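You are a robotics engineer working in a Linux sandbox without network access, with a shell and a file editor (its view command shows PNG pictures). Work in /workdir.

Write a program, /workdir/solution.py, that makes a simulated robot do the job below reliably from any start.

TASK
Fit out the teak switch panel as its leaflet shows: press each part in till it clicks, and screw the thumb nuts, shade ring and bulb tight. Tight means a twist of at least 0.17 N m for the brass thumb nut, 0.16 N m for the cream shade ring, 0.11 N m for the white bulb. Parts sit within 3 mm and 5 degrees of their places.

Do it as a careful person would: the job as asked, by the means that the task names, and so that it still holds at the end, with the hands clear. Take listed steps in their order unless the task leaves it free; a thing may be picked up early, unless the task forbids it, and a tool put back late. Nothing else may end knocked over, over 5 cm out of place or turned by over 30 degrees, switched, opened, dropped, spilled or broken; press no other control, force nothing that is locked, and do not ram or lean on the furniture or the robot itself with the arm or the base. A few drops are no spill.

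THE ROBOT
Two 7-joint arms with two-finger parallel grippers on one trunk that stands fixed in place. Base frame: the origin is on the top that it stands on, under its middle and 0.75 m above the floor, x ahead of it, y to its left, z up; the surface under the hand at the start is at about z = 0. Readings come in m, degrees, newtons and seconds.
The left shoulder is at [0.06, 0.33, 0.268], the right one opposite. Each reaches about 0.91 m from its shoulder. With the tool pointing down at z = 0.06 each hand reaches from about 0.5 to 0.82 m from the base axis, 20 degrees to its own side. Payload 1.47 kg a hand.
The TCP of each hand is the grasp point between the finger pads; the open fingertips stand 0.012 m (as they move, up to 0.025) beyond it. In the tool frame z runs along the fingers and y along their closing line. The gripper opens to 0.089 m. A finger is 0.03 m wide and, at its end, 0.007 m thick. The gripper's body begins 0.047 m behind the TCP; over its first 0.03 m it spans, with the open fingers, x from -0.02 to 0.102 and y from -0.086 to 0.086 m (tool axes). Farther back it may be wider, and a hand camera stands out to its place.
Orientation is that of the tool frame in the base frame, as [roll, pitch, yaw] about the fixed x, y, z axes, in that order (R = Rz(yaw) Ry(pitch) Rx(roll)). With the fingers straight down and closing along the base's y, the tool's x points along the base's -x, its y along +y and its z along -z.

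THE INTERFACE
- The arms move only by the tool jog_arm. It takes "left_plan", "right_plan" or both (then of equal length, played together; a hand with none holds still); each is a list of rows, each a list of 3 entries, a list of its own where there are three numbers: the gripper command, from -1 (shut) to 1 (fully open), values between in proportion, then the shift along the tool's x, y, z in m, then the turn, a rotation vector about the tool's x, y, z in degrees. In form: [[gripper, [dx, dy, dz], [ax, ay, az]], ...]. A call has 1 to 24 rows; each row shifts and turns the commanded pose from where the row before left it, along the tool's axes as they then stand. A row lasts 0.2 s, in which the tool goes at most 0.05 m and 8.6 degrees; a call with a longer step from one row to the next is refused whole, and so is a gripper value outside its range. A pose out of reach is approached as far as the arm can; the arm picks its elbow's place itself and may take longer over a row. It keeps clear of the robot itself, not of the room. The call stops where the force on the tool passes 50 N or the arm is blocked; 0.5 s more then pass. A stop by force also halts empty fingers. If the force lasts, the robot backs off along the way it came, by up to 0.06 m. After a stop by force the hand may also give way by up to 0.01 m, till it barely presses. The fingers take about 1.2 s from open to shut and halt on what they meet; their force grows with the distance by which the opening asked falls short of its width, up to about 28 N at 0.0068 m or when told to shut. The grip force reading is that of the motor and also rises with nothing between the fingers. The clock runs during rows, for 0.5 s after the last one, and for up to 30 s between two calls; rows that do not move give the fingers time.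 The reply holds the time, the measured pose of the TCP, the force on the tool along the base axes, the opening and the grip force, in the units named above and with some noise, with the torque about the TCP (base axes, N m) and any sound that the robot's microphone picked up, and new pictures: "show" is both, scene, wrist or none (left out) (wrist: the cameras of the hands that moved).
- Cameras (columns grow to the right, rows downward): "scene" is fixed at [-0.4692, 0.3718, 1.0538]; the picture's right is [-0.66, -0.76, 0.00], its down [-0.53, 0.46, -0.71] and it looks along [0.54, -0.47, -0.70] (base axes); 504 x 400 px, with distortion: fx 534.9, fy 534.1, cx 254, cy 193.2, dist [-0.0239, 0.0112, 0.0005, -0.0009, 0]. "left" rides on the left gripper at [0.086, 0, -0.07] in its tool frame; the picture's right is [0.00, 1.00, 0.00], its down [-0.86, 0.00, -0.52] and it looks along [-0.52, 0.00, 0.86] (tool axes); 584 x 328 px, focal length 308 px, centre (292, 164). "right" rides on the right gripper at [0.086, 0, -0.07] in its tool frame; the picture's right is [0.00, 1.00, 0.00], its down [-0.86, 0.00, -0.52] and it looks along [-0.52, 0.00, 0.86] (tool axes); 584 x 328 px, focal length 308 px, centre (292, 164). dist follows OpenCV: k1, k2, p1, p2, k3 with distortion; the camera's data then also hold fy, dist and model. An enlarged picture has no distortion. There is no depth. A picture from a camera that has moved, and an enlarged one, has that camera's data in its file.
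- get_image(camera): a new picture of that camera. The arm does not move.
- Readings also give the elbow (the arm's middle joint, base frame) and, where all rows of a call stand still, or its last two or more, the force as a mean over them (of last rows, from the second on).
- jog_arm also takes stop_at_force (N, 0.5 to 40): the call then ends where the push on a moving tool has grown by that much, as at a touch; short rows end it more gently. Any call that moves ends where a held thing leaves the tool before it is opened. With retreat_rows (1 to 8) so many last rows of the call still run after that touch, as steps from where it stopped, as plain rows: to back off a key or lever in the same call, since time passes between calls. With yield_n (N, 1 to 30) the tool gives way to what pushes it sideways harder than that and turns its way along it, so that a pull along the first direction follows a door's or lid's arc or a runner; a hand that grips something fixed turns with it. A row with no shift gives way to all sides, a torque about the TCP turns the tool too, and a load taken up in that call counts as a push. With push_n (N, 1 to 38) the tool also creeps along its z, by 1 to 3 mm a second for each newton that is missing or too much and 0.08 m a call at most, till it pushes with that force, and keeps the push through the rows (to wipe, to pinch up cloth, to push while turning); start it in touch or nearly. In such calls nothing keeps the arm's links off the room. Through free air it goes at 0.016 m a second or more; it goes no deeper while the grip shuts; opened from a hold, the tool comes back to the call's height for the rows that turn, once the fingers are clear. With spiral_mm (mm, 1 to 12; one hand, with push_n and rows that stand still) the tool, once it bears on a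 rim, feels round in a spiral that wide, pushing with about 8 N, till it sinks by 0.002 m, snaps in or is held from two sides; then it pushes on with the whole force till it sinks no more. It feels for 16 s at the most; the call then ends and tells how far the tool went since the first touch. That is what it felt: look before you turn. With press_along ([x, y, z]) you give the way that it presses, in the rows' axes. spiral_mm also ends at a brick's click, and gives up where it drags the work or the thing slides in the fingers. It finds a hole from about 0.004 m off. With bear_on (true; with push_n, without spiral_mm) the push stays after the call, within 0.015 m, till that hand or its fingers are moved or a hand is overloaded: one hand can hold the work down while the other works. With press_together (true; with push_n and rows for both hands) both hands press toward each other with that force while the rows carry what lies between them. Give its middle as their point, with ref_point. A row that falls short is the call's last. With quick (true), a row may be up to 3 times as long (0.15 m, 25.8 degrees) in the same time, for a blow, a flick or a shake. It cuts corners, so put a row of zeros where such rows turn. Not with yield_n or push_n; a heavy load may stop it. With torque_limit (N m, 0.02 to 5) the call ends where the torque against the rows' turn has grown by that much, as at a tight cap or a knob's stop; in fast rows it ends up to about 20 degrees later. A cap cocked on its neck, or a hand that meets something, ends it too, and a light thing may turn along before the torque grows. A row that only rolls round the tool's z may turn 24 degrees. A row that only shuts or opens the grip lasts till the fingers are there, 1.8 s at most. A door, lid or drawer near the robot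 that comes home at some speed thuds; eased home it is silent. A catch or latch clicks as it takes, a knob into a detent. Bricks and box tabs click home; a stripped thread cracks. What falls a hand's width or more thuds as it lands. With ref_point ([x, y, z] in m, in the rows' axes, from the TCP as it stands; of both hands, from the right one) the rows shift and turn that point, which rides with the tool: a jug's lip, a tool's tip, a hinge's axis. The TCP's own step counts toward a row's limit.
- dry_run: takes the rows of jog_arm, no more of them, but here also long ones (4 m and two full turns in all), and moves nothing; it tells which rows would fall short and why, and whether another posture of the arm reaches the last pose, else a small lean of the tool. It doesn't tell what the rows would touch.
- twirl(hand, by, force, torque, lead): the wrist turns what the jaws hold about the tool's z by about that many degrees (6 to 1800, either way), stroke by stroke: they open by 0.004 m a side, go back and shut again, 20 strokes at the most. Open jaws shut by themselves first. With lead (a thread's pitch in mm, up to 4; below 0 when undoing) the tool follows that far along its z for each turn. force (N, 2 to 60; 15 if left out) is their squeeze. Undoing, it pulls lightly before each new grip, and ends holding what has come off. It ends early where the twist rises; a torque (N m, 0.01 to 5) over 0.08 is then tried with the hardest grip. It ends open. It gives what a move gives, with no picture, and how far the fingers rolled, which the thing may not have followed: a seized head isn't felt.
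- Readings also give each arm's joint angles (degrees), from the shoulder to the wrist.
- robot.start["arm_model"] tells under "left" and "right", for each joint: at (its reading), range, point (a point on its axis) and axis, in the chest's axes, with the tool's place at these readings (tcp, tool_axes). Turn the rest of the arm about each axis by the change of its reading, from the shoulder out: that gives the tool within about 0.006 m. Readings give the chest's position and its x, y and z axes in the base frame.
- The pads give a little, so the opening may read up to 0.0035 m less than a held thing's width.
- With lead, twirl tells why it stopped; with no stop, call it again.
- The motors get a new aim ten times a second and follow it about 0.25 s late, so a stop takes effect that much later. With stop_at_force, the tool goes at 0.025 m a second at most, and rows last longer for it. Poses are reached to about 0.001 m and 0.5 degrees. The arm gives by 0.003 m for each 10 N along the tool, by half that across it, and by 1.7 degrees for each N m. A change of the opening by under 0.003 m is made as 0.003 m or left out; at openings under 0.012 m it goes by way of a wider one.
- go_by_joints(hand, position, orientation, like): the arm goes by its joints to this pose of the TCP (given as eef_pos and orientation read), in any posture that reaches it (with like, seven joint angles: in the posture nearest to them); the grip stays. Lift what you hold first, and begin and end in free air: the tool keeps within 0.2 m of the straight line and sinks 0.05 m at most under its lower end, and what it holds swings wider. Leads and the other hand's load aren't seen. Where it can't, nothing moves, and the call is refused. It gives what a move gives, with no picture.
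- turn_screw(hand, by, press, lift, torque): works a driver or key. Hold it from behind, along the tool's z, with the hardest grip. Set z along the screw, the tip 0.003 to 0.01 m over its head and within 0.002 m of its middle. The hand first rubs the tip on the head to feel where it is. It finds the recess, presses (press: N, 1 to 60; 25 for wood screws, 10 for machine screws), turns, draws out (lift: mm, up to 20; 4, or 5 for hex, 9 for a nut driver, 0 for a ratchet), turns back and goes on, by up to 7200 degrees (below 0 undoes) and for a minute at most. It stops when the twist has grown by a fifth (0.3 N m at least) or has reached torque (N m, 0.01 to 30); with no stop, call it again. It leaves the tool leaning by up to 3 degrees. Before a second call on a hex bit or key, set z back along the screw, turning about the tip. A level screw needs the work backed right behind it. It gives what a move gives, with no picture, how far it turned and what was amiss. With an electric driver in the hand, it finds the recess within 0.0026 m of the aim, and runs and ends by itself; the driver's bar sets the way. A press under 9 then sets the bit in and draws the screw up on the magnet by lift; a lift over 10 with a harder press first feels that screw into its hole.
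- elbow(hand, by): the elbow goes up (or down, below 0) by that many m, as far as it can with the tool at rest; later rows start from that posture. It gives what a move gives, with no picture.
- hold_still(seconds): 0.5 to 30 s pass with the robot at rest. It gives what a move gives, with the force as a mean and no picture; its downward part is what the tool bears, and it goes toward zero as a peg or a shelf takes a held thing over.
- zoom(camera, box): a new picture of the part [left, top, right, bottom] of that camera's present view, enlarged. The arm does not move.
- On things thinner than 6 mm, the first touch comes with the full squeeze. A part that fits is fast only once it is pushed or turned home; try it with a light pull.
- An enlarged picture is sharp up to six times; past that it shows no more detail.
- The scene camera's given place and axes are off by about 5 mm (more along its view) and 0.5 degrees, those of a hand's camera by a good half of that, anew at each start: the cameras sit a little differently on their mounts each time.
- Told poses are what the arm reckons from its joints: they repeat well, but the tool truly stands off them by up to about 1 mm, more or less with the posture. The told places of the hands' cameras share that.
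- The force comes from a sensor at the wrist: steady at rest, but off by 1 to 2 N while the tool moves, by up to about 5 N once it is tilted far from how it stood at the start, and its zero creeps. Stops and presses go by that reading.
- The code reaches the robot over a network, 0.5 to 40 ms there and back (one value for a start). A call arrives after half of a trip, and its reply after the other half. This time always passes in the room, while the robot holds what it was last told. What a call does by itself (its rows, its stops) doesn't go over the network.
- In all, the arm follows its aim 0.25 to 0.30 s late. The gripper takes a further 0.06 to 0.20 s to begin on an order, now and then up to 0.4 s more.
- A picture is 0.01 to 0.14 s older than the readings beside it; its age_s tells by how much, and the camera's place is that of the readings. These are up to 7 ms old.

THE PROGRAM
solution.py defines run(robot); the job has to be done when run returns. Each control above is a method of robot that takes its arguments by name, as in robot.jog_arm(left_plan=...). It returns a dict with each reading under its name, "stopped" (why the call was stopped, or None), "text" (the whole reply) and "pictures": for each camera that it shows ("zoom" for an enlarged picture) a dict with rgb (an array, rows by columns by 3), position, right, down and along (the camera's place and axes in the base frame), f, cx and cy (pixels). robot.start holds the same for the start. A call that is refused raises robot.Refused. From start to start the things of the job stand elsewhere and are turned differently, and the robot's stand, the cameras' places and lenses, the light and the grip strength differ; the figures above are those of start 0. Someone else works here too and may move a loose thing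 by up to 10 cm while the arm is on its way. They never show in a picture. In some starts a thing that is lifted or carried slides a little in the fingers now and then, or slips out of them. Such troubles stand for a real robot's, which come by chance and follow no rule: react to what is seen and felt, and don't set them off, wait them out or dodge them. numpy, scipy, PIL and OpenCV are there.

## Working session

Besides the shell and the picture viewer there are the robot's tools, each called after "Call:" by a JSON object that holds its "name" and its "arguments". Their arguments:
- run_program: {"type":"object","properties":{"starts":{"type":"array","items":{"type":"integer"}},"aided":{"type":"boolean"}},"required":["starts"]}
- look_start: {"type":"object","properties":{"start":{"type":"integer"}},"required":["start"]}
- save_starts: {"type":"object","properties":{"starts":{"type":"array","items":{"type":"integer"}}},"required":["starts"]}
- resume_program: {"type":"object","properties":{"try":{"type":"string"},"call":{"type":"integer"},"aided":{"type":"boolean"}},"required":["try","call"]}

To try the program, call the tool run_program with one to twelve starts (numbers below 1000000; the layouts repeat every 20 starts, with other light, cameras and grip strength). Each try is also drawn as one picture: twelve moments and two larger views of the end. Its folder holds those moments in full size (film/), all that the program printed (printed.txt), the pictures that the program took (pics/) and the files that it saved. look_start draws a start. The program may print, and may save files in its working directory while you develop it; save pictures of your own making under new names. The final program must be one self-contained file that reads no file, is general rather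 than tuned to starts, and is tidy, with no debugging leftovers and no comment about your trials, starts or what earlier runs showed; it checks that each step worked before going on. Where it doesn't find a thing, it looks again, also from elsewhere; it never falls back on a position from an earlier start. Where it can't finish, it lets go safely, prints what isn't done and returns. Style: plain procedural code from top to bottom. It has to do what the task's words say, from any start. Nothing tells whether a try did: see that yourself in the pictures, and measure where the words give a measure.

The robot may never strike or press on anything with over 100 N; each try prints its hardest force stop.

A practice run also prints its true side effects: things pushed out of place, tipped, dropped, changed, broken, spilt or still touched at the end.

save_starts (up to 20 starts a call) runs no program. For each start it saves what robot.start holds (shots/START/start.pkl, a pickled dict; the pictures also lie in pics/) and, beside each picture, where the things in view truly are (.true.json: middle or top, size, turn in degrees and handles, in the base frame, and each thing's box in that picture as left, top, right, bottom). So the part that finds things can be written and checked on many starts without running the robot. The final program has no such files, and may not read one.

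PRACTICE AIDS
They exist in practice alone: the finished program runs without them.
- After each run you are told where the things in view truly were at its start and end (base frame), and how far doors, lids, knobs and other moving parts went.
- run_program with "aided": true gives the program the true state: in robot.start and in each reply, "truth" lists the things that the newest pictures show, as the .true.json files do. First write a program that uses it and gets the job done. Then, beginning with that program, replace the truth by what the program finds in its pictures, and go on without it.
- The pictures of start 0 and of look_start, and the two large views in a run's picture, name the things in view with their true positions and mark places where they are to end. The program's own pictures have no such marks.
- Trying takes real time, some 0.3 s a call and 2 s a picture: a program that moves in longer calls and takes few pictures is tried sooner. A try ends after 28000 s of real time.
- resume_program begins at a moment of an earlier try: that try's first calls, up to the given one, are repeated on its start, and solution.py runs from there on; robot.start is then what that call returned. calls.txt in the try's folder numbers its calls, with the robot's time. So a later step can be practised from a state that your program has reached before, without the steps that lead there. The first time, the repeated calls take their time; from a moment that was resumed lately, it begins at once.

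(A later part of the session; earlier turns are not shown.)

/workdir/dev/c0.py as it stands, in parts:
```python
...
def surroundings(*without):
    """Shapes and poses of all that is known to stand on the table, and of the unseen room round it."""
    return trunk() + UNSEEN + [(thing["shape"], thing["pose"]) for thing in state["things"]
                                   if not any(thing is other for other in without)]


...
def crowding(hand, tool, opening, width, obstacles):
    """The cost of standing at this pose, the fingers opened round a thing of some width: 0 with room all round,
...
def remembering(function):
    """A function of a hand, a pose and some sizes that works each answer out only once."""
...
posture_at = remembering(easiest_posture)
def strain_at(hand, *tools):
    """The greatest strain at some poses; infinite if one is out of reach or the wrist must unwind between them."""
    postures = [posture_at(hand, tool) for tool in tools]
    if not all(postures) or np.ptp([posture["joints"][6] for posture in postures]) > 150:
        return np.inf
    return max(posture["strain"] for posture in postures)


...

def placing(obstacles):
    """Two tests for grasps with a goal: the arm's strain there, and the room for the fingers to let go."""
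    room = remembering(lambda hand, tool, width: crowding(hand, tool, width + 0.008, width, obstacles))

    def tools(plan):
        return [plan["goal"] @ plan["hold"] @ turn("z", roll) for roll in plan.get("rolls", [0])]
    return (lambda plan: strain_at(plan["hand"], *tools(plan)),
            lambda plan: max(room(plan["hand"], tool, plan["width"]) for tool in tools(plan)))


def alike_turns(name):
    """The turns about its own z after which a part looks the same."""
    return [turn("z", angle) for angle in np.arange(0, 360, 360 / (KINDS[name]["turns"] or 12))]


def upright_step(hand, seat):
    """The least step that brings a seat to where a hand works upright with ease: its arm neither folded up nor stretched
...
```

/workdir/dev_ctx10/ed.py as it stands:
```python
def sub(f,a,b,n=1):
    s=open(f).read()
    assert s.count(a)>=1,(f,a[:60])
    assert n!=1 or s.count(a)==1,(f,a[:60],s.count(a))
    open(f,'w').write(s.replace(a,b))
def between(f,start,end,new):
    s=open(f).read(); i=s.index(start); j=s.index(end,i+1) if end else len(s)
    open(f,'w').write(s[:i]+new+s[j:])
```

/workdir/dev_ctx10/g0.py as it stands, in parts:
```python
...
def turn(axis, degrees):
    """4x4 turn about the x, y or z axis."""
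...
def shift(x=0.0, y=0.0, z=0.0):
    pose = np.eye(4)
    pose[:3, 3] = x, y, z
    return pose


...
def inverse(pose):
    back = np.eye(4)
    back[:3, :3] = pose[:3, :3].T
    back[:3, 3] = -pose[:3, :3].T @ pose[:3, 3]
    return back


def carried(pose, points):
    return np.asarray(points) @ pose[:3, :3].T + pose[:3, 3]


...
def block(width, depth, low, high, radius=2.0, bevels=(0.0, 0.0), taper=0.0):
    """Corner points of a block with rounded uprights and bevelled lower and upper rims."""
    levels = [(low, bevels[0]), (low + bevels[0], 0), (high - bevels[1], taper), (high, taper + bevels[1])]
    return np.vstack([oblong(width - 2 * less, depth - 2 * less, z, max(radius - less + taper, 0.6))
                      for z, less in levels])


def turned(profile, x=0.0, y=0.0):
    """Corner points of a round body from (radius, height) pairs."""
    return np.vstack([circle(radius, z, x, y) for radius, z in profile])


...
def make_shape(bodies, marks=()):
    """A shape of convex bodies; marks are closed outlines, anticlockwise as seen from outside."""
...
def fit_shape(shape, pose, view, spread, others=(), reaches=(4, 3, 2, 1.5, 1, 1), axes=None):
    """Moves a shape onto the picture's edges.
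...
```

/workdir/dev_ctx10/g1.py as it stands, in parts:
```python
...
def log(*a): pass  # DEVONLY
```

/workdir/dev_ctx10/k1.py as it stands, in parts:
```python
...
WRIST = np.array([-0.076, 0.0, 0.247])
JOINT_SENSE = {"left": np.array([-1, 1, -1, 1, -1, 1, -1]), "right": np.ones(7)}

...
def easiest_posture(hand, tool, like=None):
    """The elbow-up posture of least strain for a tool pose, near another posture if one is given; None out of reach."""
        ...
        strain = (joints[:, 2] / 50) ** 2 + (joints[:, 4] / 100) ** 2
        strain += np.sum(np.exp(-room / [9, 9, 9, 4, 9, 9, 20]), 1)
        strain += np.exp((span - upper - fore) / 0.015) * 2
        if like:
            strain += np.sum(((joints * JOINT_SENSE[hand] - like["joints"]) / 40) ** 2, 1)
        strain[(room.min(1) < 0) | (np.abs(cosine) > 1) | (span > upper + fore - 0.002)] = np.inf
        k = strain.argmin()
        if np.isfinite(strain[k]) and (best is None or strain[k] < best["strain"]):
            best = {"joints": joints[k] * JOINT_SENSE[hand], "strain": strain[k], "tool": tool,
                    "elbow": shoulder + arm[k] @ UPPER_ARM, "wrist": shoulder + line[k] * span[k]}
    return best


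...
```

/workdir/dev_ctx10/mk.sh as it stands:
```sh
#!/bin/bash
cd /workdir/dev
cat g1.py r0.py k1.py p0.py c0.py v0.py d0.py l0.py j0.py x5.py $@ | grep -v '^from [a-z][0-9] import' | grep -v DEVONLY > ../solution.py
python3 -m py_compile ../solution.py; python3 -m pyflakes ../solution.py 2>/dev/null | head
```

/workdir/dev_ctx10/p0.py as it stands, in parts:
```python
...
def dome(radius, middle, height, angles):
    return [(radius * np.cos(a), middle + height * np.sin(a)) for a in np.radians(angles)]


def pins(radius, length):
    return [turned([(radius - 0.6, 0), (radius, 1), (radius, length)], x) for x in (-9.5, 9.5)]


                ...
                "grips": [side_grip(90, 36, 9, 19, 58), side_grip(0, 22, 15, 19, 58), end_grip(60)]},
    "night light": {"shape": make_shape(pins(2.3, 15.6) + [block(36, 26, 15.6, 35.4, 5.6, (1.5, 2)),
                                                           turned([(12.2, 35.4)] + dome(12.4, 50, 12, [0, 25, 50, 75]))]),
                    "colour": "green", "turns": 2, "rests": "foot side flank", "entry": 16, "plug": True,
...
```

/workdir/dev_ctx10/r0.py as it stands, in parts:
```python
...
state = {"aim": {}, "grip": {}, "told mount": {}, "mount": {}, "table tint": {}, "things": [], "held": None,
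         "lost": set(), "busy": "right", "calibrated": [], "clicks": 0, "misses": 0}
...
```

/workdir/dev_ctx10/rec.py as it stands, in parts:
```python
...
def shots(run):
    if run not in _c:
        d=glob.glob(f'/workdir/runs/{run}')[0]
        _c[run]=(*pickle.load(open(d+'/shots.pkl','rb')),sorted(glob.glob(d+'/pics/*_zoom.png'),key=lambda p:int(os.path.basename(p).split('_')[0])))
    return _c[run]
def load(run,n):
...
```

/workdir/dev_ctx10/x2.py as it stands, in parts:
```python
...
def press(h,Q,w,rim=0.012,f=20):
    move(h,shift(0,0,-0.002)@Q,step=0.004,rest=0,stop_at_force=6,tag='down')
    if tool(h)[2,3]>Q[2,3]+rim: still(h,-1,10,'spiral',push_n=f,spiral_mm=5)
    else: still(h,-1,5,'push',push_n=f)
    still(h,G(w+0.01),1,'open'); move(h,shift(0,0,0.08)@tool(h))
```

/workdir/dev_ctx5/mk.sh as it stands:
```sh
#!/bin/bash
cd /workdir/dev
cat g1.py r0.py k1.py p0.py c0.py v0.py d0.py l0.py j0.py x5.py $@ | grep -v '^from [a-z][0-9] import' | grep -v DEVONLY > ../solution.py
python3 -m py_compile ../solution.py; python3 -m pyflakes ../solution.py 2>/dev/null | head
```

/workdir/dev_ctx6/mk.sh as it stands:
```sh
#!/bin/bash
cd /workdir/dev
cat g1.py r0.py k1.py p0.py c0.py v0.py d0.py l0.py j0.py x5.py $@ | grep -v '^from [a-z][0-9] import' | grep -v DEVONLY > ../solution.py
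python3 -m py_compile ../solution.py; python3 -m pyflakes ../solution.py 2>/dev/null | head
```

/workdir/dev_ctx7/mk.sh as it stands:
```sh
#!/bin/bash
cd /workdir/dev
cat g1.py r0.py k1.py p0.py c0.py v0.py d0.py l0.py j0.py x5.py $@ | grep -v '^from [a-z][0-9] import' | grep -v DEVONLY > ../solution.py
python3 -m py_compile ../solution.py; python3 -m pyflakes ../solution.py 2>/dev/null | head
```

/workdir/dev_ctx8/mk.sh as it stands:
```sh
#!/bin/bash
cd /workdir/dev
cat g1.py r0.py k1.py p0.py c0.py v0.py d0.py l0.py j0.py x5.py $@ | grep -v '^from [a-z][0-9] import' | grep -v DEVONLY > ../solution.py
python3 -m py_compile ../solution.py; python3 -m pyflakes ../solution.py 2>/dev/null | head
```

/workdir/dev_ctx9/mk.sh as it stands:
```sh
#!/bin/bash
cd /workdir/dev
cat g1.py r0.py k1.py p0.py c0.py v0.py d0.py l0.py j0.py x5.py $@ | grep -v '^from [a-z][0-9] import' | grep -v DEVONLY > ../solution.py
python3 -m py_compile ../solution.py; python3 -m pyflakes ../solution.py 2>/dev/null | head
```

```bash
cd /workdir/dev; cat > t30.py <<'E'
from rec import *
import l0
l0.log=lambda *a:None
C=[]
for d in sorted(glob.glob('/workdir/runs/04[12]_*')+glob.glob('/workdir/runs/036_*')):
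    run=os.path.basename(d); S=shots(run)[0]; prev=None
    for n,s in enumerate(S):
        k=s['held'] and s['held']['thing']['kind']
        if k=='night light' and prev!=k:
            v=load(run,n); C.append((v,v['tool']@inverse(state['held']['hold']),surroundings()[3:]))
        prev=k
print(len(C))
def shape(p):
    w,d,lo,hi,r,b0,b1,dr,dm,dh,pr,nr=p
    return make_shape(pins(pr,lo)+[block(w,d,lo,hi,r,(b0,b1)),turned([(nr,hi)]+dome(dr,dm,dh,[0,25,50,75]))])
def score(p,show=False):
    sh=shape(p); F=[fit_shape(sh,po,[v],(2,0.7,1,0,2.5,0),o,(6,5,4,3,2,1.5,1,1),v['tool']) for v,po,o in C]
    D=np.array([carried(inverse(v['tool'])@f[0],sh['middle'])-carried(inverse(v['tool'])@po,sh['middle']) for (v,po,o),f in zip(C,F)])*1000
    if show: print('mean shift',D.mean(0),'share',np.mean([f[1] for f in F]),np.min([f[1] for f in F]))
    return np.mean([f[1] for f in F])
p=np.array([36,26,15.6,35.4,5.6,1.5,2,12.4,50,12,2.3,12.2]); best=score(p,True)
for step in (0.6,0.6,0.3,0.3):
    for i in range(len(p)):
        for s in (step,-step):
            q=p.copy(); q[i]+=s*(0.4 if i==10 else 1); c=score(q)
            if c>best+0.001: best,p=c,q; break
    print(p.round(2),round(best,3),flush=True)
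score(p,True)
E
OMP_NUM_THREADS=1 timeout 560 python3 t30.py
```

```text
36
mean shift [-0.467 -0.042  0.209] share 0.690244898056103 0.5203621949502746
[36.  25.4 15.6 36.   5.6  2.1  2.  11.8 50.  11.4  2.3 12.2] 0.728
[36.  25.4 15.6 36.   5.6  2.1  2.6 12.4 50.  11.4  2.3 12.2] 0.733
[36.  25.4 15.6 36.   5.6  2.1  2.6 12.1 50.  11.4  2.3 12.5] 0.743
[36.3 25.4 15.6 36.   5.6  2.1  2.6 12.1 49.7 11.4  2.3 12.5] 0.748
mean shift [ 0.09  -0.063 -0.184] share 0.7481142126971734 0.6331198261264045
```

```bash
cd /workdir/dev; python3 - <<'E'
from ed import *
sub('p0.py','''[block(36, 26, 15.6, 35.4, 5.6, (1.5, 2)),
                                                           turned([(12.2, 35.4)] + dome(12.4, 50, 12, [0, 25, 50, 75]))])''','''[block(36, 25.6, 15.6, 36, 5.6, (2.1, 2.6)),
                                                           turned([(12.4, 36)] + dome(12.1, 50, 11.4, [0, 25, 50, 75]))])''')
sub('k1.py','''"strain": strain[k], "tool": tool,
''','''"strain": strain[k], "tool": tool, "slack": span.min() - FOLDED,
''')
sub('k1.py','''JOINT_SENSE =''','''FOLDED = 0.135  # from the shoulder to the wrist, with the elbow shut
JOINT_SENSE =''')
between('c0.py','def placing(','def alike_turns','''def placing(obstacles):
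    """Two tests for grasps with a goal: the arm's strain there, and the room for the fingers to let go. An arm that is
    folded up can't press."""
    room = remembering(lambda hand, tool, width: crowding(hand, tool, width + 0.008, width, obstacles))

    def tools(plan):
        return [plan["goal"] @ plan["hold"] @ turn("z", roll) for roll in plan.get("rolls", [0])]

    def strain(plan):
        posture = posture_at(plan["hand"], tools(plan)[0])
        folded = np.exp(-max(posture["slack"], 0) / 0.005) if posture and plan.get("seating") else 0
        return strain_at(plan["hand"], *tools(plan)) + 6 * folded
    return strain, lambda plan: max(room(plan["hand"], tool, plan["width"]) for tool in tools(plan))


''')
E
python3 - <<'E'
import re,glob
from rec import *
rows=[]
for f in sorted(glob.glob('/workdir/runs/04[12]_*/log.txt')):
    L=open(f).read().split('\n'); 
    for i,l in enumerate(L):
        if l.startswith('PRESSED'):
            m=L[i-1].split(); 
            if m[1]!='jog': continue
            h={'l':'left','r':'right'}[m[2]]; p=np.array(m[3:6],float)/1000; o=np.array(m[7:10],float)
            T=shift(*p); T[:3,:3]=Rotation.from_euler('xyz',o,degrees=True).as_matrix()
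            e=easiest_posture(h,T); q=m[m.index('q')+4]
            rows.append((round(e['slack']*1000,1) if e else -99,f.split('/')[3],l.split()[-1],q,m[13]))
rows.sort()
for r in rows[:22]: print(r)
print(len(rows),sum(r[2]=='0' for r in rows)); print([r for r in rows if r[2]=='0'])
E
```

```text
(-9.9, '042_start105', '0', '182', '1.7')
(-4.9, '041_start19', '0', '180', '16.5')
(-4.7, '042_start107', '0', '181', '10.5')
(-2.8, '041_start110', '1', '180', '16.8')
(3.4, '041_start118', '1', '180', '15.2')
(4.9, '042_start109', '1', '171', '10.9')
(5.3, '041_start16', '1', '180', '21.0')
(5.4, '042_start103', '1', '180', '26.7')
(8.1, '042_start105', '1', '179', '22.8')
(11.9, '041_start11', '1', '178', '24.5')
(12.9, '042_start111', '1', '178', '25.6')
(13.4, '042_start111', '1', '178', '15.1')
(13.5, '041_start112', '1', '178', '17.7')
(17.0, '041_start19', '1', '177', '27.1')
(18.8, '041_start11', '1', '176', '17.8')
(21.2, '042_start107', '1', '176', '16.1')
(21.9, '042_start105', '1', '176', '17.6')
(22.8, '042_start105', '1', '176', '17.8')
(23.0, '041_start13', '1', '176', '15.4')
(23.0, '042_start113', '1', '176', '27.6')
(24.3, '042_start102', '1', '176', '20.6')
(25.7, '042_start103', '1', '176', '26.1')
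234 5
[(-9.9, '042_start105', '0', '182', '1.7'), (-4.9, '041_start19', '0', '180', '16.5'), (-4.7, '042_start107', '0', '181', '10.5'), (31.7, '042_start101', '0', '175', '34.0'), (334.4, '041_start104', '0', '110', '32.4')]
```

```bash
cd /workdir/dev; ./mk.sh; grep -c truth ../solution.py; grep -n "xe\b" ../solution.py | head -3
```

```text
1
```

Call:
{"name": "run_program", "arguments": {"starts": [126,125,139,127,120,134,135,137,130,124], "aided": true}}

```text
start 126: the program ran to its end; ended at 1726 s after 1212 calls; force stops 0; side effects: none; picture: runs/043_start126/film.png
truly, at the start (base frame, m): teak board middle [0.257, -0.239, 0.034], turned -87.0 degrees; cream cover strip middle [0.397, -0.239, 0.005], turned -94.0 degrees; red indicator module middle [0.256, 0.079, 0.022], turned 20.0 degrees; white switch module middle [0.314, 0.053, 0.022], turned 16.0 degrees; white switch module middle [0.417, 0.11, 0.022], turned -164.0 degrees; brown switch module middle [0.073, -0.111, 0.022], turned -17.0 degrees; white switch module middle [0.342, 0.128, 0.022], turned 101.0 degrees; brown switch module middle [0.102, 0.207, 0.022], turned 37.0 degrees; black bell push module middle [0.289, 0.219, 0.022], turned 56.0 degrees; brass thumb nut middle [0.406, 0.047, 0.009], turned 21.0 degrees; brass thumb nut middle [0.307, -0.033, 0.009], turned -107.0 degrees; porcelain fuse carrier middle [0.042, 0.097, 0.022], turned -99.0 degrees; porcelain fuse carrier middle [0.18, 0.012, 0.022], turned -114.0 degrees; white socket module middle [0.502, -0.631, 0.015], turned -157.0 degrees; brown socket module middle [0.082, -0.231, 0.015], turned -123.0 degrees; black charger middle [0.312, -0.53, 0.011], turned 157.0 degrees
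truly, at the end (base frame, m): teak board middle [0.267, -0.24, 0.034], turned -85.0 degrees; cream cover strip middle [0.22, -0.214, 0.051], turned -84.0 degrees; red indicator module middle [0.212, -0.127, 0.037], turned -84.0 degrees; white switch module middle [0.215, -0.156, 0.037], turned -84.0 degrees; white switch module middle [0.217, -0.185, 0.037], turned 96.0 degrees; brown switch module middle [0.22, -0.214, 0.037], turned 95.0 degrees; white switch module middle [0.223, -0.243, 0.037], turned 95.0 degrees; brown switch module middle [0.226, -0.272, 0.037], turned 95.0 degrees; black bell push module middle [0.228, -0.3, 0.037], turned 95.0 degrees; brass thumb nut middle [0.23, -0.326, 0.065], turned 20.0 degrees; brass thumb nut middle [0.209, -0.101, 0.065], turned -70.0 degrees; porcelain fuse carrier middle [0.297, -0.141, 0.038], turned 95.0 degrees; porcelain fuse carrier middle [0.293, -0.102, 0.038], turned -84.0 degrees; white socket module middle [0.302, -0.198, 0.031], turned -85.0 degrees; brown socket module middle [0.308, -0.262, 0.031], turned 95.0 degrees; black charger middle [0.302, -0.198, 0.06], turned -85.0 degrees
All parts are fitted.

start 125: the program ran to its end; ended at 1672 s after 1148 calls; force stops 0; side effects: none; picture: runs/043_start125/film.png
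truly, at the start (base frame, m): teak board middle [0.275, -0.35, 0.034], turned -90.0 degrees; cream cover strip middle [0.42, -0.318, 0.005], turned -90.0 degrees; red indicator module middle [0.143, -0.228, 0.022], turned 105.0 degrees; white switch module middle [0.179, 0.104, 0.022], turned 50.0 degrees; white switch module middle [0.073, -0.179, 0.022], turned 101.0 degrees; brown switch module middle [0.124, -0.025, 0.022], turned -113.0 degrees; white switch module middle [0.27, 0.028, 0.022], turned 115.0 degrees; brown switch module middle [0.344, -0.147, 0.022], turned 100.0 degrees; black bell push module middle [0.461, 0.021, 0.022], turned 176.0 degrees; brass thumb nut middle [0.039, -0.131, 0.009], turned -167.0 degrees; brass thumb nut middle [0.483, -0.059, 0.009], turned 152.0 degrees; porcelain fuse carrier middle [0.361, -0.014, 0.022], turned 72.0 degrees; porcelain fuse carrier middle [0.261, -0.065, 0.022], turned 52.0 degrees; black charger middle [0.28, -0.681, 0.011], turned 70.0 degrees; green night light middle [0.481, -0.645, 0.031], turned 72.0 degrees; black regulator knob middle [0.302, -0.562, 0.01], turned 121.0 degrees
truly, at the end (base frame, m): teak board middle [0.275, -0.35, 0.034], turned -90.0 degrees; cream cover strip middle [0.23, -0.32, 0.051], turned -90.0 degrees; red indicator module middle [0.23, -0.233, 0.037], turned 90.0 degrees; white switch module middle [0.23, -0.349, 0.037], turned -90.0 degrees; white switch module middle [0.23, -0.291, 0.037], turned -89.0 degrees; brown switch module middle [0.23, -0.378, 0.037], turned 90.0 degrees; white switch module middle [0.23, -0.262, 0.037], turned 90.0 degrees; brown switch module middle [0.231, -0.32, 0.037], turned 90.0 degrees; black bell push module middle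 [0.23, -0.407, 0.037], turned -90.0 degrees; brass thumb nut middle [0.23, -0.207, 0.065], turned -163.0 degrees; brass thumb nut middle [0.23, -0.433, 0.065], turned 1.0 degrees; porcelain fuse carrier middle [0.313, -0.255, 0.039], turned 90.0 degrees; porcelain fuse carrier middle [0.313, -0.215, 0.038], turned -90.0 degrees; white socket module middle [0.313, -0.312, 0.031], turned -90.0 degrees; brown socket module middle [0.313, -0.376, 0.031], turned 90.0 degrees; black charger middle [0.313, -0.312, 0.06], turned -90.0 degrees
All parts are fitted.

start 139: the program ran to its end; ended at 1836 s after 1270 calls; force stops 0; side effects: none; picture: runs/043_start139/film.png
truly, at the start (base frame, m): teak board middle [0.275, -0.35, 0.034], turned -90.0 degrees; cream cover strip middle [0.405, -0.305, 0.005], turned -88.0 degrees; red indicator module middle [0.094, -0.07, 0.022], turned -105.0 degrees; white switch module middle [0.458, 0.002, 0.022], turned -90.0 degrees; white switch module middle [0.291, -0.04, 0.022], turned -79.0 degrees; brown switch module middle [0.354, 0.121, 0.022], turned 124.0 degrees; white switch module middle [0.09, -0.179, 0.022], turned 116.0 degrees; brown switch module middle [0.156, 0.157, 0.022], turned 70.0 degrees; black bell push module middle [0.132, 0.042, 0.022], turned -147.0 degrees; brass thumb nut middle [0.59, -0.033, 0.009], turned 145.0 degrees; brass thumb nut middle [0.307, 0.012, 0.009], turned -104.0 degrees; porcelain fuse carrier middle [0.199, -0.051, 0.022], turned -119.0 degrees; porcelain fuse carrier middle [0.385, -0.087, 0.022], turned 39.0 degrees; white socket module middle [0.282, -0.556, 0.015], turned 174.0 degrees; brown socket module middle [0.301, -0.652, 0.015],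 turned -4.0 degrees; black charger middle [0.117, -0.456, 0.011], turned -34.0 degrees
truly, at the end (base frame, m): teak board middle [0.275, -0.349, 0.034], turned -90.0 degrees; cream cover strip middle [0.23, -0.319, 0.051], turned 90.0 degrees; red indicator module middle [0.231, -0.232, 0.037], turned -90.0 degrees; white switch module middle [0.231, -0.29, 0.037], turned -91.0 degrees; white switch module middle [0.231, -0.261, 0.037], turned -90.0 degrees; brown switch module middle [0.231, -0.319, 0.037], turned 90.0 degrees; white switch module middle [0.23, -0.348, 0.037], turned 89.0 degrees; brown switch module middle [0.23, -0.377, 0.037], turned 91.0 degrees; black bell push module middle [0.23, -0.406, 0.038], turned 90.0 degrees; brass thumb nut middle [0.231, -0.206, 0.065], turned -45.0 degrees; brass thumb nut middle [0.23, -0.432, 0.065], turned -180.0 degrees; porcelain fuse carrier middle [0.313, -0.254, 0.038], turned 89.0 degrees; porcelain fuse carrier middle [0.314, -0.214, 0.038], turned 89.0 degrees; white socket module middle [0.313, -0.311, 0.031], turned -91.0 degrees; brown socket module middle [0.313, -0.375, 0.031], turned -91.0 degrees; black charger middle [0.313, -0.311, 0.06], turned -91.0 degrees
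cover strip: the fingers met something at the cover strip
bulb: the part has slid too far for its seat
All parts are fitted.

start 127: the program ran to its end; ended at 1761 s after 1173 calls; force stops 0; side effects: none; picture: runs/043_start127/film.png
truly, at the start (base frame, m): teak board middle [0.281, -0.246, 0.034], turned -91.0 degrees; cream cover strip middle [0.439, -0.241, 0.005], turned -88.0 degrees; red indicator module middle [0.248, 0.205, 0.022], turned 151.0 degrees; white switch module middle [0.341, 0.167, 0.022], turned 38.0 degrees; white switch module middle [0.291, 0.021, 0.022], turned -4.0 degrees; brown switch module middle [0.126, 0.143, 0.022], turned 99.0 degrees; white switch module middle [0.074, -0.062, 0.022], turned 116.0 degrees; brown switch module middle [0.101, 0.037, 0.022], turned -87.0 degrees; black bell push module middle [0.289, 0.098, 0.022], turned 162.0 degrees; brass thumb nut middle [0.19, 0.004, 0.009], turned -45.0 degrees; brass thumb nut middle [0.371, 0.017, 0.009], turned 66.0 degrees; porcelain fuse carrier middle [0.522, 0.056, 0.022], turned -21.0 degrees; porcelain fuse carrier middle [0.547, 0.14, 0.022], turned 137.0 degrees; white socket module middle [0.345, -0.526, 0.015], turned 63.0 degrees; brown socket module middle [0.359, -0.667, 0.015], turned 119.0 degrees; black charger middle [0.423, -0.415, 0.011], turned 119.0 degrees
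truly, at the end (base frame, m): teak board middle [0.28, -0.244, 0.034], turned -91.0 degrees; cream cover strip middle [0.236, -0.214, 0.051], turned -91.0 degrees; red indicator module middle [0.238, -0.127, 0.037], turned 89.0 degrees; white switch module middle [0.236, -0.243, 0.037], turned -91.0 degrees; white switch module middle [0.237, -0.156, 0.037], turned -91.0 degrees; brown switch module middle [0.235, -0.272, 0.038], turned 89.0 degrees; white switch module middle [0.237, -0.185, 0.038], turned 89.0 degrees; brown switch module middle [0.236, -0.214, 0.037], turned -91.0 degrees; black bell push module middle [0.235, -0.301, 0.038], turned 90.0 degrees; brass thumb nut middle [0.238, -0.101, 0.065], turned -75.0 degrees; brass thumb nut middle [0.234, -0.327, 0.065], turned 74.0 degrees; porcelain fuse carrier middle [0.321, -0.11, 0.038], turned 89.0 degrees; porcelain fuse carrier middle [0.32, -0.15, 0.038], turned -90.0 degrees; white socket module middle [0.319, -0.207, 0.031], turned 89.0 degrees; brown socket module middle [0.318, -0.271, 0.031], turned -91.0 degrees; black charger middle [0.319, -0.207, 0.06], turned -91.0 degrees
All parts are fitted.

start 120: the program ran to its end; ended at 1084 s after 865 calls; force stops 0; side effects: none; picture: runs/043_start120/film.png
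truly, at the start (base frame, m): teak board middle [0.275, -0.35, 0.034], turned -90.0 degrees; cream cover strip middle [0.428, -0.274, 0.005], turned -98.0 degrees; red indicator module middle [0.264, 0.019, 0.022], turned 26.0 degrees; white switch module middle [0.382, -0.08, 0.022], turned 74.0 degrees; white switch module middle [0.119, -0.204, 0.022], turned 97.0 degrees; brown switch module middle [0.34, -0.154, 0.022], turned -92.0 degrees; white switch module middle [0.153, -0.106, 0.022], turned 3.0 degrees; brown switch module middle [0.271, -0.145, 0.022], turned -11.0 degrees; black bell push module middle [0.356, 0.083, 0.022], turned 132.0 degrees; brass thumb nut middle [0.178, 0.121, 0.009], turned -68.0 degrees; brass thumb nut middle [0.172, -0.035, 0.009], turned 59.0 degrees; porcelain fuse carrier middle [0.541, -0.037, 0.022], turned -150.0 degrees; porcelain fuse carrier middle [0.44, 0.096, 0.022], turned -32.0 degrees; white socket module middle [0.049, -0.712, 0.015], turned 125.0 degrees; brown socket module middle [0.227, -0.652, 0.015], turned 60.0 degrees; black charger middle [0.316, -0.573, 0.011], turned 119.0 degrees
truly, at the end (base frame, m): teak board middle [0.281, -0.349, 0.034], turned -91.0 degrees; cream cover strip middle [0.237, -0.319, 0.051], turned -91.0 degrees; red indicator module middle [0.238, -0.232, 0.037], turned -91.0 degrees; white switch module middle [0.237, -0.29, 0.037], turned 89.0 degrees; white switch module middle [0.238, -0.261, 0.038], turned -91.0 degrees; brown switch module middle [0.236, -0.377, 0.037], turned 89.0 degrees; white switch module middle [0.237, -0.348, 0.037], turned 89.0 degrees; brown switch module middle [0.237, -0.319, 0.037], turned 89.0 degrees; black bell push module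 middle [0.236, -0.406, 0.037], turned -91.0 degrees; brass thumb nut middle [0.227, -0.474, 0.026], turned 174.0 degrees; brass thumb nut middle [0.238, -0.206, 0.065], turned 88.0 degrees; porcelain fuse carrier middle [0.541, -0.037, 0.022], turned -150.0 degrees; porcelain fuse carrier middle [0.44, 0.096, 0.022], turned -32.0 degrees; white socket module middle [0.049, -0.712, 0.015], turned 125.0 degrees; brown socket module middle [0.227, -0.652, 0.015], turned 60.0 degrees; black charger middle [0.316, -0.573, 0.011], turned 119.0 degrees
brown module: the brown module isn't as it was
thumb nut: no hand gets at the thumb nut
thumb nut: no hand gets at the thumb nut
thumb nut: no hand gets at the thumb nut
thumb nut: no hand gets at the thumb nut
thumb nut: no hand gets at the thumb nut
thumb nut: no hand gets at the thumb nut
thumb nut: no hand gets at the thumb nut
thumb nut: no hand gets at the thumb nut
thumb nut: no hand gets at the thumb nut
thumb nut: no hand gets at the thumb nut
thumb nut: no hand gets at the thumb nut
thumb nut: no hand gets at the thumb nut
thumb nut: no hand gets at the thumb nut
thumb nut: the thumb nut isn't as it was
thumb nut: the thumb nut isn't as it was
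thumb nut: the thumb nut isn't as it was
thumb nut: the thumb nut isn't as it was
thumb nut: the thumb nut isn't as it was
thumb nut: the thumb nut isn't as it was
thumb nut: the thumb nut isn't as it was
thumb nut: the thumb nut isn't as it was
Not done: thumb nut, thumb nut, fuse carrier, fuse carrier, white socket, brown socket, shade ring, regulator, bulb, knob, charger, night light

start 134: the program ran to its end; ended at 1963 s after 1417 calls; force stops 0; side effects: none; picture: runs/043_start134/film.png
truly, at the start (base frame, m): teak board middle [0.278, -0.15, 0.034], turned -89.0 degrees; cream cover strip middle [0.423, -0.206, 0.005], turned -99.0 degrees; red indicator module middle [0.346, 0.058, 0.022], turned -119.0 degrees; white switch module middle [0.252, 0.31, 0.022], turned 41.0 degrees; white switch module middle [0.425, 0.101, 0.022], turned -94.0 degrees; brown switch module middle [0.086, 0.034, 0.022], turned -73.0 degrees; white switch module middle [0.152, 0.238, 0.022], turned 17.0 degrees; brown switch module middle [0.568, 0.15, 0.022], turned 110.0 degrees; black bell push module middle [0.153, 0.062, 0.022], turned 101.0 degrees; brass thumb nut middle [0.107, -0.075, 0.009], turned -76.0 degrees; brass thumb nut middle [0.272, 0.051, 0.009], turned -49.0 degrees; porcelain fuse carrier middle [0.378, 0.262, 0.022], turned -63.0 degrees; porcelain fuse carrier middle [0.241, 0.154, 0.022], turned -148.0 degrees; white socket module middle [0.138, -0.208, 0.015], turned -33.0 degrees; brown socket module middle [0.239, -0.514, 0.015], turned -165.0 degrees; black charger middle [0.422, -0.033, 0.011], turned 74.0 degrees
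truly, at the end (base frame, m): teak board middle [0.278, -0.15, 0.034], turned -90.0 degrees; cream cover strip middle [0.233, -0.121, 0.051], turned -89.0 degrees; red indicator module middle [0.232, -0.034, 0.037], turned -90.0 degrees; white switch module middle [0.233, -0.15, 0.038], turned -90.0 degrees; white switch module middle [0.232, -0.063, 0.037], turned -90.0 degrees; brown switch module middle [0.233, -0.179, 0.037], turned -90.0 degrees; white switch module middle [0.233, -0.092, 0.037], turned 90.0 degrees; brown switch module middle [0.233, -0.121, 0.038], turned -90.0 degrees; black bell push module middle [0.233, -0.208, 0.037], turned 91.0 degrees; brass thumb nut middle [0.232, -0.008, 0.065], turned -103.0 degrees; brass thumb nut middle [0.233, -0.234, 0.065], turned 19.0 degrees; porcelain fuse carrier middle [0.315, -0.055, 0.038], turned -90.0 degrees; porcelain fuse carrier middle [0.315, -0.015, 0.038], turned -89.0 degrees; white socket module middle [0.315, -0.112, 0.031], turned -90.0 degrees; brown socket module middle [0.316, -0.176, 0.031], turned -89.0 degrees; black charger middle [0.315, -0.112, 0.06], turned -90.0 degrees
regulator: the regulator didn't come up
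regulator: the part has slid too far for its seat
All parts are fitted.

start 135: the program ran to its end; ended at 1817 s after 1258 calls; force stops 0; side effects: none; picture: runs/043_start135/film.png
truly, at the start (base frame, m): teak board middle [0.281, -0.299, 0.034], turned 89.0 degrees; cream cover strip middle [0.422, -0.278, 0.005], turned -91.0 degrees; red indicator module middle [0.169, -0.01, 0.022], turned -47.0 degrees; white switch module middle [0.45, -0.062, 0.022], turned -16.0 degrees; brown switch module middle [0.393, 0.084, 0.022], turned 106.0 degrees; white switch module middle [0.228, 0.125, 0.022], turned -93.0 degrees; black bell push module middle [0.254, 0.035, 0.022], turned -114.0 degrees; brass thumb nut middle [0.228, -0.08, 0.009], turned -119.0 degrees; brass thumb nut middle [0.569, -0.012, 0.009], turned 49.0 degrees; porcelain fuse carrier middle [0.08, -0.066, 0.022], turned -134.0 degrees; porcelain fuse carrier middle [0.362, -0.038, 0.022], turned -137.0 degrees; white socket module middle [0.096, -0.606, 0.015], turned 71.0 degrees; brown socket module middle [0.348, -0.557, 0.015], turned -73.0 degrees; black charger middle [0.23, -0.54, 0.011], turned 11.0 degrees; green night light middle [0.437, -0.39, 0.041], turned -78.0 degrees; grey regulator module middle [0.299, -0.747, 0.021], turned -88.0 degrees
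truly, at the end (base frame, m): teak board middle [0.281, -0.3, 0.034], turned 88.0 degrees; cream cover strip middle [0.325, -0.331, 0.051], turned -92.0 degrees; red indicator module middle [0.323, -0.418, 0.037], turned 89.0 degrees; white switch module middle [0.324, -0.36, 0.037], turned 89.0 degrees; white switch module middle [0.324, -0.389, 0.038], turned -92.0 degrees; brown switch module middle [0.327, -0.273, 0.038], turned 88.0 degrees; white switch module middle [0.326, -0.302, 0.037], turned 88.0 degrees; brown switch module middle [0.325, -0.331, 0.037], turned 89.0 degrees; black bell push module middle [0.328, -0.244, 0.038], turned -92.0 degrees; brass thumb nut middle [0.329, -0.218, 0.065], turned 58.0 degrees; brass thumb nut middle [0.321, -0.444, 0.065], turned 114.0 degrees; porcelain fuse carrier middle [0.24, -0.394, 0.038], turned -92.0 degrees; porcelain fuse carrier middle [0.239, -0.434, 0.038], turned 88.0 degrees; white socket module middle [0.242, -0.337, 0.031], turned -92.0 degrees; brown socket module middle [0.244, -0.273, 0.031], turned 88.0 degrees; black charger middle [0.242, -0.336, 0.06], turned -92.0 degrees
thumb nut: the part has slid too far for its seat
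regulator: the regulator didn't come up
All parts are fitted.

start 137: the program ran to its end; ended at 1757 s after 1216 calls; force stops 0; side effects: none; picture: runs/043_start137/film.png
truly, at the start (base frame, m): teak board middle [0.296, -0.381, 0.034], turned -89.0 degrees; cream cover strip middle [0.445, -0.352, 0.005], turned -89.0 degrees; red indicator module middle [0.109, 0.05, 0.022], turned 16.0 degrees; white switch module middle [0.483, -0.063, 0.022], turned 47.0 degrees; white switch module middle [0.278, 0.073, 0.022], turned -45.0 degrees; brown switch module middle [0.18, -0.209, 0.022], turned 7.0 degrees; white switch module middle [0.175, 0.061, 0.022], turned 154.0 degrees; brown switch module middle [0.231, 0.145, 0.022], turned 140.0 degrees; black bell push module middle [0.155, -0.143, 0.022], turned -125.0 degrees; brass thumb nut middle [0.257, -0.149, 0.009], turned -66.0 degrees; brass thumb nut middle [0.447, 0.097, 0.009], turned 16.0 degrees; porcelain fuse carrier middle [0.354, -0.149, 0.022], turned -29.0 degrees; porcelain fuse carrier middle [0.35, -0.064, 0.022], turned -43.0 degrees; white socket module middle [0.234, -0.668, 0.015], turned 29.0 degrees; brown socket module middle [0.12, -0.541, 0.015], turned 3.0 degrees; black charger middle [0.45, -0.541, 0.011], turned -106.0 degrees
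truly, at the end (base frame, m): teak board middle [0.295, -0.38, 0.034], turned -89.0 degrees; cream cover strip middle [0.25, -0.351, 0.051], turned -89.0 degrees; red indicator module middle [0.248, -0.264, 0.037], turned -89.0 degrees; white switch module middle [0.248, -0.293, 0.037], turned 91.0 degrees; white switch module middle [0.25, -0.38, 0.037], turned -89.0 degrees; brown switch module middle [0.25, -0.351, 0.037], turned 91.0 degrees; white switch module middle [0.249, -0.322, 0.037], turned 91.0 degrees; brown switch module middle [0.251, -0.409, 0.038], turned 91.0 degrees; black bell push module middle [0.252, -0.438, 0.037], turned 91.0 degrees; brass thumb nut middle [0.247, -0.238, 0.065], turned -28.0 degrees; brass thumb nut middle [0.252, -0.464, 0.065], turned -78.0 degrees; porcelain fuse carrier middle [0.33, -0.244, 0.038], turned -89.0 degrees; porcelain fuse carrier middle [0.331, -0.284, 0.038], turned -89.0 degrees; white socket module middle [0.332, -0.341, 0.031], turned 91.0 degrees; brown socket module middle [0.334, -0.405, 0.031], turned -89.0 degrees; black charger middle [0.332, -0.341, 0.06], turned -89.0 degrees
All parts are fitted.

start 130: the program ran to its end; ended at 1998 s after 1299 calls; force stops 0; side effects: none; picture: runs/043_start130/film.png
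truly, at the start (base frame, m): teak board middle [0.292, -0.258, 0.034], turned -88.0 degrees; cream cover strip middle [0.425, -0.22, 0.005], turned -90.0 degrees; white switch module middle [0.057, -0.201, 0.022], turned -26.0 degrees; white switch module middle [0.115, -0.011, 0.022], turned -34.0 degrees; brown switch module middle [0.239, 0.117, 0.022], turned -51.0 degrees; white switch module middle [0.192, 0.189, 0.022], turned -50.0 degrees; brown switch module middle [0.111, -0.11, 0.022], turned -36.0 degrees; black bell push module middle [0.381, 0.025, 0.022], turned 63.0 degrees; brass thumb nut middle [0.463, 0.2, 0.009], turned -151.0 degrees; porcelain fuse carrier middle [0.066, 0.162, 0.022], turned 102.0 degrees; white socket module middle [0.152, -0.426, 0.015], turned -95.0 degrees; brown socket module middle [0.191, -0.664, 0.015], turned -24.0 degrees; black charger middle [0.433, -0.349, 0.02], turned -32.0 degrees; green night light middle [0.308, -0.473, 0.031], turned -175.0 degrees; grey regulator module middle [0.205, -0.577, 0.021], turned 6.0 degrees; black regulator knob middle [0.16, -0.33, 0.01], turned 47.0 degrees
truly, at the end (base frame, m): teak board middle [0.29, -0.259, 0.034], turned -88.0 degrees; cream cover strip middle [0.244, -0.231, 0.051], turned -88.0 degrees; white switch module middle [0.245, -0.259, 0.037], turned -88.0 degrees; brown switch module middle [0.246, -0.288, 0.037], turned -88.0 degrees; brown switch module middle [0.244, -0.23, 0.037], turned -88.0 degrees; black bell push module middle [0.247, -0.317, 0.037], turned 92.0 degrees; brass thumb nut middle [0.248, -0.343, 0.065], turned -167.0 degrees; white socket module middle [0.327, -0.219, 0.031], turned 92.0 degrees; brown socket module middle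 [0.329, -0.283, 0.031], turned 92.0 degrees; black charger middle [0.327, -0.22, 0.06], turned -88.0 degrees; green night light middle [0.328, -0.284, 0.061], turned -88.0 degrees; grey regulator module middle [0.249, -0.394, 0.036], turned 92.0 degrees; black regulator knob middle [0.249, -0.394, 0.056], turned 63.0 degrees; cream shade ring middle [0.331, -0.369, 0.052], turned -73.0 degrees; white bulb middle [0.331, -0.369, 0.083], turned -80.0 degrees
All parts are fitted.

start 124: the program ran to its end; ended at 1939 s after 1372 calls; force stops 0; side effects: none; picture: runs/043_start124/film.png
truly, at the start (base frame, m): teak board middle [0.269, -0.022, 0.034], turned -92.0 degrees; cream cover strip middle [0.44, -0.02, 0.005], turned -92.0 degrees; red indicator module middle [0.082, 0.245, 0.022], turned 32.0 degrees; white switch module middle [0.09, 0.051, 0.022], turned 47.0 degrees; white switch module middle [0.534, 0.204, 0.022], turned 76.0 degrees; brown switch module middle [0.262, 0.212, 0.022], turned 105.0 degrees; white switch module middle [0.188, 0.185, 0.022], turned -67.0 degrees; brown switch module middle [0.176, 0.33, 0.022], turned 171.0 degrees; black bell push module middle [0.338, 0.303, 0.022], turned -75.0 degrees; brass thumb nut middle [0.395, 0.16, 0.009], turned -43.0 degrees; brass thumb nut middle [0.418, 0.235, 0.009], turned -38.0 degrees; porcelain fuse carrier middle [0.167, 0.413, 0.022], turned -121.0 degrees; porcelain fuse carrier middle [0.244, 0.281, 0.022], turned 30.0 degrees; white socket module middle [0.29, -0.451, 0.015], turned -140.0 degrees; brown socket module middle [0.23, -0.307, 0.015], turned -38.0 degrees; black charger middle [0.071, -0.223, 0.011], turned -156.0 degrees
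truly, at the end (base frame, m): teak board middle [0.269, -0.022, 0.034], turned -92.0 degrees; cream cover strip middle [0.225, 0.009, 0.051], turned -92.0 degrees; red indicator module middle [0.228, 0.097, 0.037], turned -92.0 degrees; white switch module middle [0.224, -0.019, 0.037], turned -93.0 degrees; white switch module middle [0.228, 0.068, 0.037], turned 88.0 degrees; brown switch module middle [0.225, 0.01, 0.038], turned 88.0 degrees; white switch module middle [0.227, 0.039, 0.038], turned -92.0 degrees; brown switch module middle [0.223, -0.048, 0.037], turned 88.0 degrees; black bell push module middle [0.221, -0.077, 0.037], turned -92.0 degrees; brass thumb nut middle [0.22, -0.103, 0.065], turned -122.0 degrees; brass thumb nut middle [0.229, 0.123, 0.065], turned -61.0 degrees; porcelain fuse carrier middle [0.311, 0.071, 0.038], turned 88.0 degrees; porcelain fuse carrier middle [0.312, 0.112, 0.038], turned 88.0 degrees; white socket module middle [0.308, 0.015, 0.031], turned -92.0 degrees; brown socket module middle [0.306, -0.049, 0.031], turned 88.0 degrees; black charger middle [0.308, 0.015, 0.06], turned -92.0 degrees
white module: the fingers didn't get the white module
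All parts are fitted.
```

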